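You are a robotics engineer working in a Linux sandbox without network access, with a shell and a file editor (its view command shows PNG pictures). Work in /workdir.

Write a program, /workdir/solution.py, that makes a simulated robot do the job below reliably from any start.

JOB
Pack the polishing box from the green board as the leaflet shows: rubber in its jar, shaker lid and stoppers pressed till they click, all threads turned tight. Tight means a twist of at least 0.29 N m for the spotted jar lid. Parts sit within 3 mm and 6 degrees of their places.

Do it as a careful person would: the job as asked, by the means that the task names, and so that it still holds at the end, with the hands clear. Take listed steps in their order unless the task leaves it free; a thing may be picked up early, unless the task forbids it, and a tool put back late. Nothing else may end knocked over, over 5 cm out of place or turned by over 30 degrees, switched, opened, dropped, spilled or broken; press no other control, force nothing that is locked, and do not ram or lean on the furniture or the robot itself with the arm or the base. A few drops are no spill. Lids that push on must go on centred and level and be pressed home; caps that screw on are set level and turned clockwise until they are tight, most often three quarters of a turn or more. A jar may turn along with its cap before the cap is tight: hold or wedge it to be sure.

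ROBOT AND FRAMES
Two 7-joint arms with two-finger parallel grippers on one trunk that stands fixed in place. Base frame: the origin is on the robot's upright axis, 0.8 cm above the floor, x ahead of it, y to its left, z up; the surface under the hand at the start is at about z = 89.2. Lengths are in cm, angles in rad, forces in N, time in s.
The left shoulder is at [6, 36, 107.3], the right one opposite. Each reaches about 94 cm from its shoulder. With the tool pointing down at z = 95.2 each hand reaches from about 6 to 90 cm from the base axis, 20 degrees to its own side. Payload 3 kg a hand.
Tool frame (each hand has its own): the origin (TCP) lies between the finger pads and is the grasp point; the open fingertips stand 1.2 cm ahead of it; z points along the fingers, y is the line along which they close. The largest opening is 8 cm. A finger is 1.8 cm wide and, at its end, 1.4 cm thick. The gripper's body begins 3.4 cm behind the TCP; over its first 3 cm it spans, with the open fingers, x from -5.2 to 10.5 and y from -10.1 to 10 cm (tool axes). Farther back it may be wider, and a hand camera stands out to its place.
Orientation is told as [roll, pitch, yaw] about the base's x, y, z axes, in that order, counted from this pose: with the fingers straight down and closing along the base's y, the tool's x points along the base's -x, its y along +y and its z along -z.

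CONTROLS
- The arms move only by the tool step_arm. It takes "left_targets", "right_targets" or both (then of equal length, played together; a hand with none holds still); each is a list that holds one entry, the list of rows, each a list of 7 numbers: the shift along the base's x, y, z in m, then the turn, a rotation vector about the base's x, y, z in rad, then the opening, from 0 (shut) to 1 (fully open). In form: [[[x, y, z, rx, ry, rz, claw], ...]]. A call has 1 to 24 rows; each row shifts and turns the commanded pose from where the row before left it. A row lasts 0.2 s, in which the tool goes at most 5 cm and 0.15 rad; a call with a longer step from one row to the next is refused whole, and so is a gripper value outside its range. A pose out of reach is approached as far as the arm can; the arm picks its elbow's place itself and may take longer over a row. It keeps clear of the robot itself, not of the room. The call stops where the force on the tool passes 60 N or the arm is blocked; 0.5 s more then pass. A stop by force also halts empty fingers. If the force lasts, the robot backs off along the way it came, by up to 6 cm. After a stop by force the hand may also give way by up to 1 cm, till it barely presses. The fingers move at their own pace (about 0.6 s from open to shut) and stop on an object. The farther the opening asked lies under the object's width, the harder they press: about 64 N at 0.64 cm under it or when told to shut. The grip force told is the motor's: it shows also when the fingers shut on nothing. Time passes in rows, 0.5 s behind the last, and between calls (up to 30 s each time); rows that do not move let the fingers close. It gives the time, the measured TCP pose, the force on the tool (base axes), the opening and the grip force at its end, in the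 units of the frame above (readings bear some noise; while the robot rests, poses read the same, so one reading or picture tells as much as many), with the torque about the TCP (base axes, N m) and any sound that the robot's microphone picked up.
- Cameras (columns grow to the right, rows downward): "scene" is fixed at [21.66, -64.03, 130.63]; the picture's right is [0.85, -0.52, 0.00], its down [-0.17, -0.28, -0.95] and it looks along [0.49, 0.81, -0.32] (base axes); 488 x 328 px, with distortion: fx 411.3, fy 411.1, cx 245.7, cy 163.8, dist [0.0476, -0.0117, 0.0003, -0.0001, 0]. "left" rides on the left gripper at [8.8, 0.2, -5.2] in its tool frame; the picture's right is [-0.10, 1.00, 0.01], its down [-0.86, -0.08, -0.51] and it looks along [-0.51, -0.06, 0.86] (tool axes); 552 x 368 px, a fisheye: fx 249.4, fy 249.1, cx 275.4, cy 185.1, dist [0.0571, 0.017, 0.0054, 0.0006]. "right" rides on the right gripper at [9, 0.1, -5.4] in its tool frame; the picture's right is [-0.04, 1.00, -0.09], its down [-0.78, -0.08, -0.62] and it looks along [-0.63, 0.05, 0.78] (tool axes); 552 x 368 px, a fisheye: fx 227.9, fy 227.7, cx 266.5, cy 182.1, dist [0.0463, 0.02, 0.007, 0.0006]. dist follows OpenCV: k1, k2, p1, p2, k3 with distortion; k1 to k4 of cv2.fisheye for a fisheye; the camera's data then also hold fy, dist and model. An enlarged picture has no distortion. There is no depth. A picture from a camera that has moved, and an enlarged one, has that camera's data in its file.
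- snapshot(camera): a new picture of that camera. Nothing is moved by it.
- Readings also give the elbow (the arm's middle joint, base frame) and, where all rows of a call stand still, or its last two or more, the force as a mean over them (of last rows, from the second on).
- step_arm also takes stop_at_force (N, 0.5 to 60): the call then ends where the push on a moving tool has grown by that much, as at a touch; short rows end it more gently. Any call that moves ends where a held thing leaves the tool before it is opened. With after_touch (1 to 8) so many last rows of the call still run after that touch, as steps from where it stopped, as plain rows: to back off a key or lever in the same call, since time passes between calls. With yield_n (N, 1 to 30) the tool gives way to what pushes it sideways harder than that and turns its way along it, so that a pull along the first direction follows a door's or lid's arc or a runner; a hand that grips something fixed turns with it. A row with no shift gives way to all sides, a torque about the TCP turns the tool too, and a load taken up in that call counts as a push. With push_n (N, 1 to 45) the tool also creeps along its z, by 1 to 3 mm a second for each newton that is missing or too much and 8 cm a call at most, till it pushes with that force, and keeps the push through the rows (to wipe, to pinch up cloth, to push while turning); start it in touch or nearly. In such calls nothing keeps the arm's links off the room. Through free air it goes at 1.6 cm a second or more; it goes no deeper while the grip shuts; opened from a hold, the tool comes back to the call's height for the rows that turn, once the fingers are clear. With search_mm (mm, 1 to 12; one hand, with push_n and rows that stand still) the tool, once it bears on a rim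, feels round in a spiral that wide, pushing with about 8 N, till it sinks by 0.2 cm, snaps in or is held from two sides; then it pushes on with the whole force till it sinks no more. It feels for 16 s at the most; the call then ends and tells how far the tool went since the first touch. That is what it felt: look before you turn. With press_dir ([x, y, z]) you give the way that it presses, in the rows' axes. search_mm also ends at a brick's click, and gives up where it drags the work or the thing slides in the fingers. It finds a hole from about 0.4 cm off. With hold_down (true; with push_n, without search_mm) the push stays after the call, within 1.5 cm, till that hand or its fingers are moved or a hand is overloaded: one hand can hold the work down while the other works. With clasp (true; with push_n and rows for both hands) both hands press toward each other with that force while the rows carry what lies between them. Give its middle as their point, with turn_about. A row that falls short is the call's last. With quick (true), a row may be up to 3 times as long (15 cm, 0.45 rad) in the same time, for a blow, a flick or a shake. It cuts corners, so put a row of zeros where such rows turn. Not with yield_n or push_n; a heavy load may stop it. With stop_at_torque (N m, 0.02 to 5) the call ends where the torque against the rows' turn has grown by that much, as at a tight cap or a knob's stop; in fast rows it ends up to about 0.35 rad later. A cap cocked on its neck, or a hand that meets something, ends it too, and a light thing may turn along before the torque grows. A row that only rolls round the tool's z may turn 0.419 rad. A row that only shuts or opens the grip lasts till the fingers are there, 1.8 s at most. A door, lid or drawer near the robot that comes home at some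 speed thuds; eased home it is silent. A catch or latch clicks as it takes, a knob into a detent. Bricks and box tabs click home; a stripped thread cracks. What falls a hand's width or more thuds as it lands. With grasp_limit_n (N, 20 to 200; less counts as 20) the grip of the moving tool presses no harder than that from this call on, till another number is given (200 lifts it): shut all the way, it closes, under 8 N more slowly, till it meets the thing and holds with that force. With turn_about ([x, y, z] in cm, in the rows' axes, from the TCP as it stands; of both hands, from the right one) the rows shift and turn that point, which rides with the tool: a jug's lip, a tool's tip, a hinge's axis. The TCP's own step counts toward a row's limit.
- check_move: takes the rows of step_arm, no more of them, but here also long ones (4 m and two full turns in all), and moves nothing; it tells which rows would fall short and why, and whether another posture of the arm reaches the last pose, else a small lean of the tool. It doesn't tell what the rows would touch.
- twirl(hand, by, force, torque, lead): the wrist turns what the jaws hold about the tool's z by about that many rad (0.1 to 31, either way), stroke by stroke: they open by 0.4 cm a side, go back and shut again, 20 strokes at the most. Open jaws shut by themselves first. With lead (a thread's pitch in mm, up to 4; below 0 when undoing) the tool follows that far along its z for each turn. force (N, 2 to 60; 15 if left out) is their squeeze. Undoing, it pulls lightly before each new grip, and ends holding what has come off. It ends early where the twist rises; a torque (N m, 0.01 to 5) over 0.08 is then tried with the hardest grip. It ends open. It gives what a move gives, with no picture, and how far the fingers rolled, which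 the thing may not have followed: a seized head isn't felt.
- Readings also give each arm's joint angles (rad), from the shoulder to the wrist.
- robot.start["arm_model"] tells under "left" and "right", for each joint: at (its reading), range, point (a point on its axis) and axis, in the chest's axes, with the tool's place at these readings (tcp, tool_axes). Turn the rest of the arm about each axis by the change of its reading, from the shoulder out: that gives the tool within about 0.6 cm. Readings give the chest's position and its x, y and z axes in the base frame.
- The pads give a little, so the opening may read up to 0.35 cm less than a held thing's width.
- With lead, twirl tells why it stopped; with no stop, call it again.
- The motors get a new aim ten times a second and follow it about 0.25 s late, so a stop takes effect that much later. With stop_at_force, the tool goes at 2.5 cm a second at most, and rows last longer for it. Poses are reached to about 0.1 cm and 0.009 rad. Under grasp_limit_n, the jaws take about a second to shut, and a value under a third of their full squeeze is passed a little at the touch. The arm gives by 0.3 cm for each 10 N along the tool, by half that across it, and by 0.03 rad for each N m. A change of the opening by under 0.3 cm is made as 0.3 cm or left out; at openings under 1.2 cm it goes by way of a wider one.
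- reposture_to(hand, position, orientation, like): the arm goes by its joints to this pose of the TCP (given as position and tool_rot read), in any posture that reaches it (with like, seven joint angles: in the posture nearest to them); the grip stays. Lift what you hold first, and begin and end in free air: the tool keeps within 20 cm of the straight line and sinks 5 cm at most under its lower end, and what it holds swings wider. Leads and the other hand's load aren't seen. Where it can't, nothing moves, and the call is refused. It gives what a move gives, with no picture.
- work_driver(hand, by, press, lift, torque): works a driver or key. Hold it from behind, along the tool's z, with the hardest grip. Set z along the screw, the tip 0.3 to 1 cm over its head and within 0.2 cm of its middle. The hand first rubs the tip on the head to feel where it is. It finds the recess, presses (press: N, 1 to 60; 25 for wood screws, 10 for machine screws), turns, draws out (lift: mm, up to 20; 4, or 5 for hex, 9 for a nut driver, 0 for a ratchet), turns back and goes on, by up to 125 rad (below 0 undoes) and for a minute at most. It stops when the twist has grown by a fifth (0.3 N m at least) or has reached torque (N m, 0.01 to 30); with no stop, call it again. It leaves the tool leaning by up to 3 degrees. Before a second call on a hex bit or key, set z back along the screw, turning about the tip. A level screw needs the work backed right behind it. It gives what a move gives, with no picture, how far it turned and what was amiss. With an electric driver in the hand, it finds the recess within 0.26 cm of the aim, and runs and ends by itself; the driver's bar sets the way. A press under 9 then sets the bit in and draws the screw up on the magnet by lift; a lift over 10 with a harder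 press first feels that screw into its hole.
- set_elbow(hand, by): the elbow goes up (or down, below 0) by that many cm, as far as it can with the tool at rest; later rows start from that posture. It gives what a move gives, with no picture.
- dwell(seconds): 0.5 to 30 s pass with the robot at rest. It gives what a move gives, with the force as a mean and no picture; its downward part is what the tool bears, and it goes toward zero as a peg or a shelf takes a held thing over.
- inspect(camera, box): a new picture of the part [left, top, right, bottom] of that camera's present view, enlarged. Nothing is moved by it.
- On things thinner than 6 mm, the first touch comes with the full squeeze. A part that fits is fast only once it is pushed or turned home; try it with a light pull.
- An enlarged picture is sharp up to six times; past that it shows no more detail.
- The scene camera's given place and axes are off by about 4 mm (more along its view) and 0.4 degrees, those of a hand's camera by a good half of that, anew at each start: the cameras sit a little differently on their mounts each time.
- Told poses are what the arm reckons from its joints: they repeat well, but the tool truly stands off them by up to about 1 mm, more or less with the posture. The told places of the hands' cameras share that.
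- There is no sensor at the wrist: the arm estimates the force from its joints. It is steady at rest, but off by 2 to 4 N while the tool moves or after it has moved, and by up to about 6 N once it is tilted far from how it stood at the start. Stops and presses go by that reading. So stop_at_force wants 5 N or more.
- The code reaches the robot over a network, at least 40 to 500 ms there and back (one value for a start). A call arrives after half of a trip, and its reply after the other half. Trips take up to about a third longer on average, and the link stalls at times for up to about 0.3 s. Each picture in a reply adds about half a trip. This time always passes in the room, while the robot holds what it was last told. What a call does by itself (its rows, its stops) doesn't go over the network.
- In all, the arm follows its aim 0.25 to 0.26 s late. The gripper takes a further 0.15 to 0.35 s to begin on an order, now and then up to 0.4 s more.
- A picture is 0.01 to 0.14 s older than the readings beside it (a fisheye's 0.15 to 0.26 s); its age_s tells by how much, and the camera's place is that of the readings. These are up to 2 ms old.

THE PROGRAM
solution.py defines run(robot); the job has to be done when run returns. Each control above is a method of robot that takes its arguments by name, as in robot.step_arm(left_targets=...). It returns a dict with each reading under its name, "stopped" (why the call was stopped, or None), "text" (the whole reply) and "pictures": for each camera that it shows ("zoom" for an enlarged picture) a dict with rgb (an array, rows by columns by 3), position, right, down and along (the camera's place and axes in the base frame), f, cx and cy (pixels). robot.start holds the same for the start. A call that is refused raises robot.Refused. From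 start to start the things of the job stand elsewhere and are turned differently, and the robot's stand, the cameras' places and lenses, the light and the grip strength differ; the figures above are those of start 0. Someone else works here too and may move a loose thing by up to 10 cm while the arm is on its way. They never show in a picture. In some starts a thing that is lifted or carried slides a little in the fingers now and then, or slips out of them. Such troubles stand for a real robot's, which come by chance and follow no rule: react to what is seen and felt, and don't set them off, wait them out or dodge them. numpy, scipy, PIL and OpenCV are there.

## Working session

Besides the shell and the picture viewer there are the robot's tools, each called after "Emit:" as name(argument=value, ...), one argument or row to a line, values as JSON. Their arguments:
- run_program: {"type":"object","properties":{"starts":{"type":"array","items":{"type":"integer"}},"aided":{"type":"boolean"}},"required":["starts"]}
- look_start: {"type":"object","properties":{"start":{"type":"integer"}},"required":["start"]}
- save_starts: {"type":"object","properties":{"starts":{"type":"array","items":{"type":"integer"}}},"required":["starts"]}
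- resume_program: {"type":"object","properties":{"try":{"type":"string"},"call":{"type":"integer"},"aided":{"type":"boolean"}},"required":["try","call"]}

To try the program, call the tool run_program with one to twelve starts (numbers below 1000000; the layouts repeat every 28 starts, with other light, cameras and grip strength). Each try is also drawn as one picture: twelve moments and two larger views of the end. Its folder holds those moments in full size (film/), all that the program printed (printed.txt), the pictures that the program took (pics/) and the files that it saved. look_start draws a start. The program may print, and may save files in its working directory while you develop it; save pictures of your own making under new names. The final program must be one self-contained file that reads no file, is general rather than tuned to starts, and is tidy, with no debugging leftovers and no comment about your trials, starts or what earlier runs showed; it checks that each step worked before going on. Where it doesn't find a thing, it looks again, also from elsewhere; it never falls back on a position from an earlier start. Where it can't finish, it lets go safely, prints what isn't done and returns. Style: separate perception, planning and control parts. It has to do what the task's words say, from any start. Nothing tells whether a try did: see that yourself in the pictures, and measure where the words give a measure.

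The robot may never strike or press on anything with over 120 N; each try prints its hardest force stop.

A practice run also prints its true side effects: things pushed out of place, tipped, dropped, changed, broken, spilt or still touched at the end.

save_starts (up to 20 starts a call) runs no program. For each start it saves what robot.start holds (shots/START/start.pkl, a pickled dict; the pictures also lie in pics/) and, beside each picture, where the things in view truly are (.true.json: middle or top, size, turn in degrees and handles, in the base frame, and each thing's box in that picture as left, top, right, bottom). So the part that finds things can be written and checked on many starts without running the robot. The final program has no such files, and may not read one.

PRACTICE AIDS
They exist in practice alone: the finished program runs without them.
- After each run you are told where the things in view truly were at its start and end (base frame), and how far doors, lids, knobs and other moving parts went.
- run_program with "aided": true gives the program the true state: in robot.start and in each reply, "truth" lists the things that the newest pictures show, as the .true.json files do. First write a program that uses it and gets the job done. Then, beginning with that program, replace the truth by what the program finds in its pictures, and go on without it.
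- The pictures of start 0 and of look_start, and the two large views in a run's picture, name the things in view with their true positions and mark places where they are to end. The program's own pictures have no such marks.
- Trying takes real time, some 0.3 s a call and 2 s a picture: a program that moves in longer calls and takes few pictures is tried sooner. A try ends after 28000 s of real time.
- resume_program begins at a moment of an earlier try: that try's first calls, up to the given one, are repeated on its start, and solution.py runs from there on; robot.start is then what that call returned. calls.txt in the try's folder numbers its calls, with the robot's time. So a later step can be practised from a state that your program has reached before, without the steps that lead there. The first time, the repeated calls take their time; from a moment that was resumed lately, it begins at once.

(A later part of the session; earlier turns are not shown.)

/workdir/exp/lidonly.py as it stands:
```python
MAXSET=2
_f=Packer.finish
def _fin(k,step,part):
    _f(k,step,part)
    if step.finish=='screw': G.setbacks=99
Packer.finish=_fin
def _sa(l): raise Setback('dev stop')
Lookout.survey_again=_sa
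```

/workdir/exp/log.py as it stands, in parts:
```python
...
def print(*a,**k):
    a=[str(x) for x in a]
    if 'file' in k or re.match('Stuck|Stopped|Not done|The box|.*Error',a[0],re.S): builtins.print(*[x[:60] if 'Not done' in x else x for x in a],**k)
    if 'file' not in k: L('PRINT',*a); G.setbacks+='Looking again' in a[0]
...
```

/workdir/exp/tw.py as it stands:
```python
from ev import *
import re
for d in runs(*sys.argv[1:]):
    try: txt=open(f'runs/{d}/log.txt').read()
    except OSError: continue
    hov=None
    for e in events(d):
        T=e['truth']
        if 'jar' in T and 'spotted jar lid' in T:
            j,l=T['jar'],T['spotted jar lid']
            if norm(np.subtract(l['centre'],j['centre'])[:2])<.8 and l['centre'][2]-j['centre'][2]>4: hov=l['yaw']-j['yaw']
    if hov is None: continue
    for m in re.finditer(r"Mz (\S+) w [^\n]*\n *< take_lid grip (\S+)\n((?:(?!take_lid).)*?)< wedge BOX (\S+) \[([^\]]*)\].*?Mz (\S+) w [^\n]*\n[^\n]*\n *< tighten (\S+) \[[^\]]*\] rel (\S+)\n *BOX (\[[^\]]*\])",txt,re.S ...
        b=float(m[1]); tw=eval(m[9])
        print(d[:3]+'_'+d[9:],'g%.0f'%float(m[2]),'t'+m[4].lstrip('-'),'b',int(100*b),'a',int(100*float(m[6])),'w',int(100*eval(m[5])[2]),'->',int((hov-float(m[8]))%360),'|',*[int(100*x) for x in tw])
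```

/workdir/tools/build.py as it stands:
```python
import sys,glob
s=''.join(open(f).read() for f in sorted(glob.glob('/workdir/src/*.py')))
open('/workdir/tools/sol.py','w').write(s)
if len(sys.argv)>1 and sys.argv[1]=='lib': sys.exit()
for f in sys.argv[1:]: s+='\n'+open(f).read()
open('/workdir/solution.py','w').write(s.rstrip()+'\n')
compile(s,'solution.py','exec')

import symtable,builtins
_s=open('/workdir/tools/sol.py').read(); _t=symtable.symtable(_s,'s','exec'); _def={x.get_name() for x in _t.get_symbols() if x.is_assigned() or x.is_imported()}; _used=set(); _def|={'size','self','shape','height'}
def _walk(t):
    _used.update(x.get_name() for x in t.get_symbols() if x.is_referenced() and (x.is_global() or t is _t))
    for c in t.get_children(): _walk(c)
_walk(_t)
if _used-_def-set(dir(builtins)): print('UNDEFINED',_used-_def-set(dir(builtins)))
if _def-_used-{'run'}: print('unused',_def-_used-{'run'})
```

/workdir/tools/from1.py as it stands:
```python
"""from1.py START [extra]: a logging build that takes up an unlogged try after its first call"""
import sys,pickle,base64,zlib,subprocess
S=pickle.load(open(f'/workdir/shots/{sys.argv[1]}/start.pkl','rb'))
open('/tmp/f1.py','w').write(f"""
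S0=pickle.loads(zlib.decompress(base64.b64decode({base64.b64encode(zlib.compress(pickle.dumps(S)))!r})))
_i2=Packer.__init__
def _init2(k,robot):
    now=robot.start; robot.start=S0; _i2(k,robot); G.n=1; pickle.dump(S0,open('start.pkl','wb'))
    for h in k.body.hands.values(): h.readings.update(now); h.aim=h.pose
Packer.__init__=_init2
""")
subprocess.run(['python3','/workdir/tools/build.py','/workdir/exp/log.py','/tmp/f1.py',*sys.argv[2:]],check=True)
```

```bash
cd /workdir && for r in 038 039 040 041 042 043 045 046 048; do ./py exp/tw.py $r 2>/dev/null; done | awk '{g=substr($2,2)+0; print g, $0}' | sort -n -s -k1,1 | cut -d' ' -f2- | cut -c1-135 | head -70; ./py tools/from1.py 190 exp/lidonly.py
```

```text
046_170 g30 t17 b 3 a 7 w -12 -> 270 | 26 32 28 42 41 26 20 53 38 40 39 34 41 45 41 39 27 9 14 20
046_170 g30 t15 b 0 a 5 w -10 -> 270 | 50 72
048_170 g30 t17 b -19 a -5 w 6 -> 270 | 34 24 28 27 28 35 33 39 26 40 31 25 9 12 14 10 21 28 26 41 47 57
040_133 g31 t16 b 7 a 4 w 38 -> 270 | 34 32 35 34 39 104
043_159 g31 t17 b 25 a 0 w 9 -> 271 | 37 25 23 32 38 36 52 53 35 40 39 53 53 93 78
045_165 g34 t12 b 10 a 0 w 13 -> 270 | 23 19 35 10 30 49 90
048_99 g34 t17 b 14 a 5 w 0 -> 270 | 21 38 28 21 22 22 31 46 41 34 56 44 46 52 42 50 59 43 69 36 56 45
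043_156 g35 t18 b -7 a -4 w 11 -> 262 | 22 35 20 34 26 53 50
045_156 g35 t18 b 5 a -12 w 5 -> 270 | 34 24 43 36 56 41 28 38 44 35 50 44 36 49 63 86
046_172 g35 t15 b 18 a 3 w 6 -> 271 | 11 12 15 18 14 15 17 20 20 28 23 26 30 26 32 44 31 22 30 23
046_172 g35 t15 b 6 a 8 w -15 -> 271 | 49 78 79
048_106 g35 t17 b -9 a -13 w -11 -> 252 | -3 5
048_106 g35 t17 b 2 a -6 w 2 -> 271 | 20 3 8 32 15 17 17 18 19 32 32 10 5 -15 0 -5 0 4 15 18 28 23
048_106 g35 t17 b -6 a -3 w -14 -> 271 | -9
048_106 g35 t17 b -4 a -23 w -18 -> 272 | -2 22 6 4 11 1 12 7 19 39 20 11 28 35 14 -1 8 4 6 9 7 6
048_106 g35 t18 b 7 a -1 w -17 -> 271 | -3 18 -6 -9 -9 3 8 9 -1 16 16 -9 3 2 -2 -13 -2 4 14 -2 -3 14
048_106 g35 t17 b -11 a 4 w 17 -> 271 | 45 25 20 30 18 31 16 22 14 -2 1 3 -9 -8 4 22 -4 21 24 17 4 8
048_156 g35 t18 b 12 a -12 w 18 -> 270 | 18 36 48 32 20 28 40 51 46 54 44 46 43 54 56 55 49 56 65 50 26 36
043_163 g36 t11 b -1 a 1 w -14 -> 269 | 16 21 21 27 25 26 22 36 47 45 48 47 52 62 68
045_163 g36 t14 b 2 a -4 w -8 -> 270 | 24 21 24 27 32 33 33 36 39 46 43 48 50 77
048_106 g36 t17 b -13 a -5 w 1 -> 272 | 20 26 18 6 15 8 -4 -7 -17 -6 4 19 41 41 31 10 1 -7 4 8 6 3
038_120 g38 t17 b 2 a -4 w 11 -> 270 | 15 17 13 15 16 16 20 19 30 25 18 13 12 18 19 18 8 21 26 28
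038_120 g38 t18 b 0 a -13 w -5 -> 271 | 21 24 22 36 40 44 63 60
038_126 g38 t11 b 10 a 10 w -3 -> 270 | 49 81 74
041_146 g38 t16 b 25 a 4 w -23 -> 266 | 15 28 24 30 11 33 28 25 35 40 32 28 18 14 45 43 54 48 37 10
041_146 g38 t10 b 26 a 16 w 8 -> 270 | 41 48 76 87 66 42 24 32 41 38 50 96 133
045_146 g38 t16 b 22 a 2 w -5 -> 270 | 32 32 49 47 44 47 31 49 38 37 43 46 40 56 54 79 87
038_123 g39 t17 b 31 a 10 w 21 -> 272 | 48 52 53 62 68 75 80 80 77 71 85 94
040_134 g39 t13 b 6 a 3 w 4 -> 271 | 15 20 32 33 33 34 42 48 46 48 55 50 44 10 -3 8 13 14 5 4
038_118 g40 t16 b -2 a 31 w 0 -> 271 | 27 24 23 35 49 44 49 40 56 48 47 50 79
040_134 g40 t17 b 6 a -13 w 12 -> 270 | 112
048_177 g40 t13 b -4 a 8 w 14 -> 269 | 8 14 32 47 43 35 28 48 35 33 24 20 38 30 14 28 39 32 20 18 23 9
048_177 g40 t15 b 13 a 11 w 20 -> 270 | 92 128
038_116 g41 t10 b -25 a -24 w -15 -> 258 |
038_116 g41 t14 b -17 a -6 w -44 -> 269 | 9 14 30 34 31 26 33 56
038_122 g41 t15 b 27 a 14 w 8 -> 270 | 15 28 25 27 28 24 45 54 41 33 30 103 123
046_169 g41 t10 b 12 a 4 w 0 -> 270 | 30 28 37 34 46 35 36 47 39 24 38 45 46 33 56 68 117
046_173 g41 t13 b -11 a -3 w -8 -> 269 | 11 22 11 13 15 19 22 23 64 86
048_169 g41 t16 b 10 a 12 w 0 -> 270 | 25 32 36 38 42 42 27 35 36 37 115
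038_127 g42 t12 b 13 a 3 w -32 -> 270 | -2 0 12 19 24 18 13 20 9 18 22 34 28 43 64 97
041_151 g43 t13 b 5 a -9 w 1 -> 270 | 1 5 10 10 15 13 20 16 18 26 74 91
041_140 g44 t14 b 21 a 11 w 24 -> 272 | 28 33 38 47 46 38 37 33 48 61 48 63 65 62 66 51 36 26 35 21
041_140 g44 t16 b 39 a 24 w 6 -> 271 | 49 62 75 96 108
048_175 g44 t17 b -1 a -12 w 20 -> 271 | 20 26 25 28 24 36 40 40 28 66 65 87
038_121 g45 t17 b 3 a -4 w -21 -> 271 | 11 24 23 19 18 12 37 91
040_139 g46 t13 b 0 a -12 w 42 -> 269 | 98
040_139 g47 t17 b 5 a -13 w 10 -> 269 | 25 28 31 36 44 49 45 53 50 39 62 46 40 24 21 26 19 20 19 3
041_147 g48 t15 b 5 a -12 w -4 -> 269 | 18 17 21 31 34 41 51 56 56 55 96
046_168 g48 t13 b -3 a -10 w -10 -> 270 | -6 3 11 13 8 9 18 17 45 47 40 36 23 14 0 -5 -2 14 10 19
046_168 g48 t14 b 27 a -17 w -3 -> 270 | 43 36 47 57 50 54 50 18 -13 -17 -5 15 23 34 38 46 57 47 51 19
046_168 g48 t12 b 15 a 1 w -33 -> 270 | 0 11 15 20 33 31 33 48 55 73 77
040_128 g49 t13 b 11 a -15 w 3 -> 269 | 33 22 24 36 17 23 36 42 18 53 63 40 52 49 52 52 50 61 68 76
041_148 g49 t13 b 7 a -1 w 18 -> 267 | 25 22 22 23 27 22 18 14 21 10 7 7 6 9 7 18 18 20 16 19
041_148 g49 t11 b -3 a 2 w -2 -> 269 | 31 21 41 25 18 27 32 35 62 77
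038_124 g50 t10 b 12 a 10 w 11 -> 270 | 37 33 45 37 40 40 35 48 42 60 53 37 75 78
041_145 g50 t11 b 15 a 1 w -1 -> 269 | 16 27 34 30 25 83 105
043_155 g50 t16 b 20 a 4 w -24 -> 270 | 26 14 30 32 22 40 36 30 33 40 54 102 126
045_166 g50 t16 b -12 a 3 w 28 -> 264 | 38 40 46 50
048_166 g50 t14 b 10 a 4 w 16 -> 270 | 24 32 38 43 46 54 51 51 47 112
040_132 g52 t14 b -3 a -1 w -15 -> 270 | 1 10 -3 0 0 9 13 8 5 6 10 35 25 50 68
040_129 g53 t17 b -16 a -5 w -12 -> 270 | 5 3 9 9 -1 -3 8 2 19 19 14 24 38 37 28 24 15 -19 -11 0
040_136 g53 t16 b 7 a 20 w -2 -> 270 | 28 24 31 53 43 45 52 66 63 62 57 87
041_141 g53 t17 b 22 a -4 w 0 -> 270 | 19 26 28 19 25 32 38 47 53 49 49 59 70 45 69 84 84
040_129 g54 t11 b -20 a -20 w -24 -> 270 | 28 21 49 26 16 21 16 27 18 15 13 1 -17 -8 -2 2 -21 -13 -16 -13
040_129 g54 t13 b -30 a -23 w -18 -> 270 | 37
041_144 g55 t14 b -1 a -2 w -13 -> 271 | 5 11 14 13 16 20 26 32 31 33 30 61 141
045_144 g55 t14 b 11 a -13 w -8 -> 270 | 5 12 18 18 23 28 35 38 42 42 50 125
038_117 g56 t16 b 4 a 2 w 4 -> 269 | 27 28 22 27 88 134
040_137 g58 t11 b 2 a 12 w 1 -> 270 | 22 18 20 22 36 37 35 37 43 42 44 48 50 43 46 68 41 49 72
046_171 g58 t13 b 19 a 14 w 22 -> 269 | 25 28 33 33 42 42 46 55 100
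```

Emit:
resume_program(
  try="056_start190",
  call=1,
  aided=true,
)

```text
start 190: the program ran to its end; ended at 503 s after 339 calls; force stops 0; side effects: none; picture: runs/059_start190/film.png
truly, at the start (base frame, cm): stone polish bottle middle [73.6, -15.8, 96.3], turned -1.0 degrees; stone spirit bottle middle [68.6, -27.0, 96.3], turned 120.0 degrees; stone oil bottle middle [41.5, -8.3, 91.9], turned -109.0 degrees; small rubber jar middle [78.9, 18.5, 94.8], turned 118.0 degrees; small polishing rubber middle [72.6, 27.6, 94.1], turned -26.0 degrees; pumice shaker middle [66.5, 22.2, 93.6], turned -151.0 degrees; short polish brush middle [67.3, 29.5, 97.7], turned -111.0 degrees; shellac stick middle [58.4, -15.5, 92.0], turned 140.0 degrees; small cork block middle [59.2, -24.6, 93.6], turned -95.0 degrees; cork stopper middle [45.7, -22.0, 91.3], turned 57.0 degrees; cork stopper middle [50.3, -28.3, 91.3], turned -101.0 degrees; cork stopper middle [53.3, -3.9, 92.5], turned -32.0 degrees; spotted jar lid middle [91.5, 30.2, 90.9], turned -89.0 degrees; shaker lid middle [78.4, 39.9, 90.7], turned -66.0 degrees; fitted polishing box middle [68.1, 2.6, 93.9], turned -107.0 degrees; baize work board middle [68.3, 2.5, 92.1], turned -107.0 degrees
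truly, at the end (base frame, cm): stone polish bottle middle [73.7, -16.0, 96.3], turned -1.0 degrees; stone spirit bottle middle [68.7, -27.1, 96.3], turned 120.0 degrees; stone oil bottle middle [41.5, -8.3, 91.9], turned -109.0 degrees; small rubber jar middle [66.7, 10.4, 97.0], turned -27.0 degrees; small polishing rubber middle [66.5, 10.3, 96.7], turned 127.0 degrees; pumice shaker middle [66.7, 22.1, 93.6], turned -152.0 degrees; short polish brush middle [67.5, 29.4, 97.7], turned -111.0 degrees; shellac stick middle [58.6, -15.6, 92.0], turned 127.0 degrees; small cork block middle [59.4, -24.7, 93.6], turned -95.0 degrees; cork stopper middle [45.7, -22.0, 91.3], turned 57.0 degrees; cork stopper middle [50.3, -28.3, 91.3], turned -101.0 degrees; cork stopper middle [53.5, -4.0, 92.5], turned -32.0 degrees; spotted jar lid middle [66.7, 10.4, 100.0], turned -116.0 degrees; shaker lid middle [78.4, 39.9, 90.7], turned -66.0 degrees
Stuck: dev limit.
Stopped: dev stop.
Not done: shaker, shaker lid, shellac stick, cork block, pol
```

```bash
cd /workdir && cp bak/final_v3.py solution.py && d=$(ls runs | tail -1) && echo $d && grep -n -E "screw|tighten|wedge|BOX|PRINT|take_lid|====" runs/$d/log.txt | cut -c1-220
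```

```text
059_start190
54:> advance =========== ['jar'] call 54 t 90 cpu 26
86:> advance =========== ['jar'] call 75 t 152 cpu 29
87:> advance =========== ['rubber'] call 75 t 152 cpu 29
115:> advance =========== ['rubber'] call 92 t 184 cpu 32
116:> advance =========== ['spotted jar lid'] call 92 t 184 cpu 32
144:> advance =========== ['spotted jar lid'] call 109 t 216 cpu 36
145: > screw spotted jar lid: [66.61, 10.44, 100.51] tilt 0 err [0.01, -0.16, 0.21] true tilt 0
151:  < take_lid grip 31.9
171:   < take_lid grip 32.1
191:   < wedge BOX -17 [-0.13, -0.05, 0.03] [-2.0, 1.0, 22.0] [67.78, 9.92, 101.38]
225:  < tighten 0.45 [0.0, 0.0, -25.0] rel 271.0
226:  BOX [0.14, 0.14, 0.21, 0.19, 0.13, 0.26, 0.31, 0.22, 0.18, 0.14, 0.17, 0.27, 0.29, -0.01, 0.02, -0.03, -0.08, 0.07, 0.06, 0.03, 0.1, 0.12]
230:   < take_lid grip 32.0
250:   < wedge BOX -13 [-0.32, -0.64, 0.09] [0.0, -1.0, 14.0] [67.58, 9.88, 101.54]
282:  < tighten 0.31 [0.0, 0.0, -16.0] rel 271.0
283:  BOX [0.32, 0.26, 0.09, 0.2, 0.11, 0.12, -0.05, -0.09, -0.08, -0.07, -0.17, -0.11, 0.01, -0.09, -0.03, 0.29, 0.26, 0.32, 0.17, -0.01, -0.01, 0.08]
288:   < take_lid grip 32.0
311:   < wedge BOX -15 [-0.09, 0.37, -0.22] [-6.0, 2.0, 28.0] [66.94, 10.19, 100.65]
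324:  < tighten 0.0 [0.0, 0.0, -30.0] rel 271.0
325:  BOX []
329:   < take_lid grip 32.5
350:   < wedge BOX -17 [-0.24, -0.18, -0.22] [2.0, 0.0, 17.0] [67.83, 9.98, 101.32]
382:  < tighten 0.7 [0.0, 0.0, -20.0] rel 271.0
383:  BOX [0.1, 0.18, 0.04, 0.22, 0.29, 0.07, 0.09, 0.1, 0.24, 0.34, 0.54, 0.69, 0.58, 0.73, 0.76, 0.8, 0.73, 0.73, 0.84, 0.77]
384: < screw None spotted jar lid: [66.61, 10.44, 100.51] tilt 0 err [-0.09, 0.04, 0.51] true tilt 0
389:PRINT Stuck: dev limit.
390:PRINT Stopped: dev stop.
392:PRINT Not done: shaker, shaker lid, shellac stick, cork bloc
```

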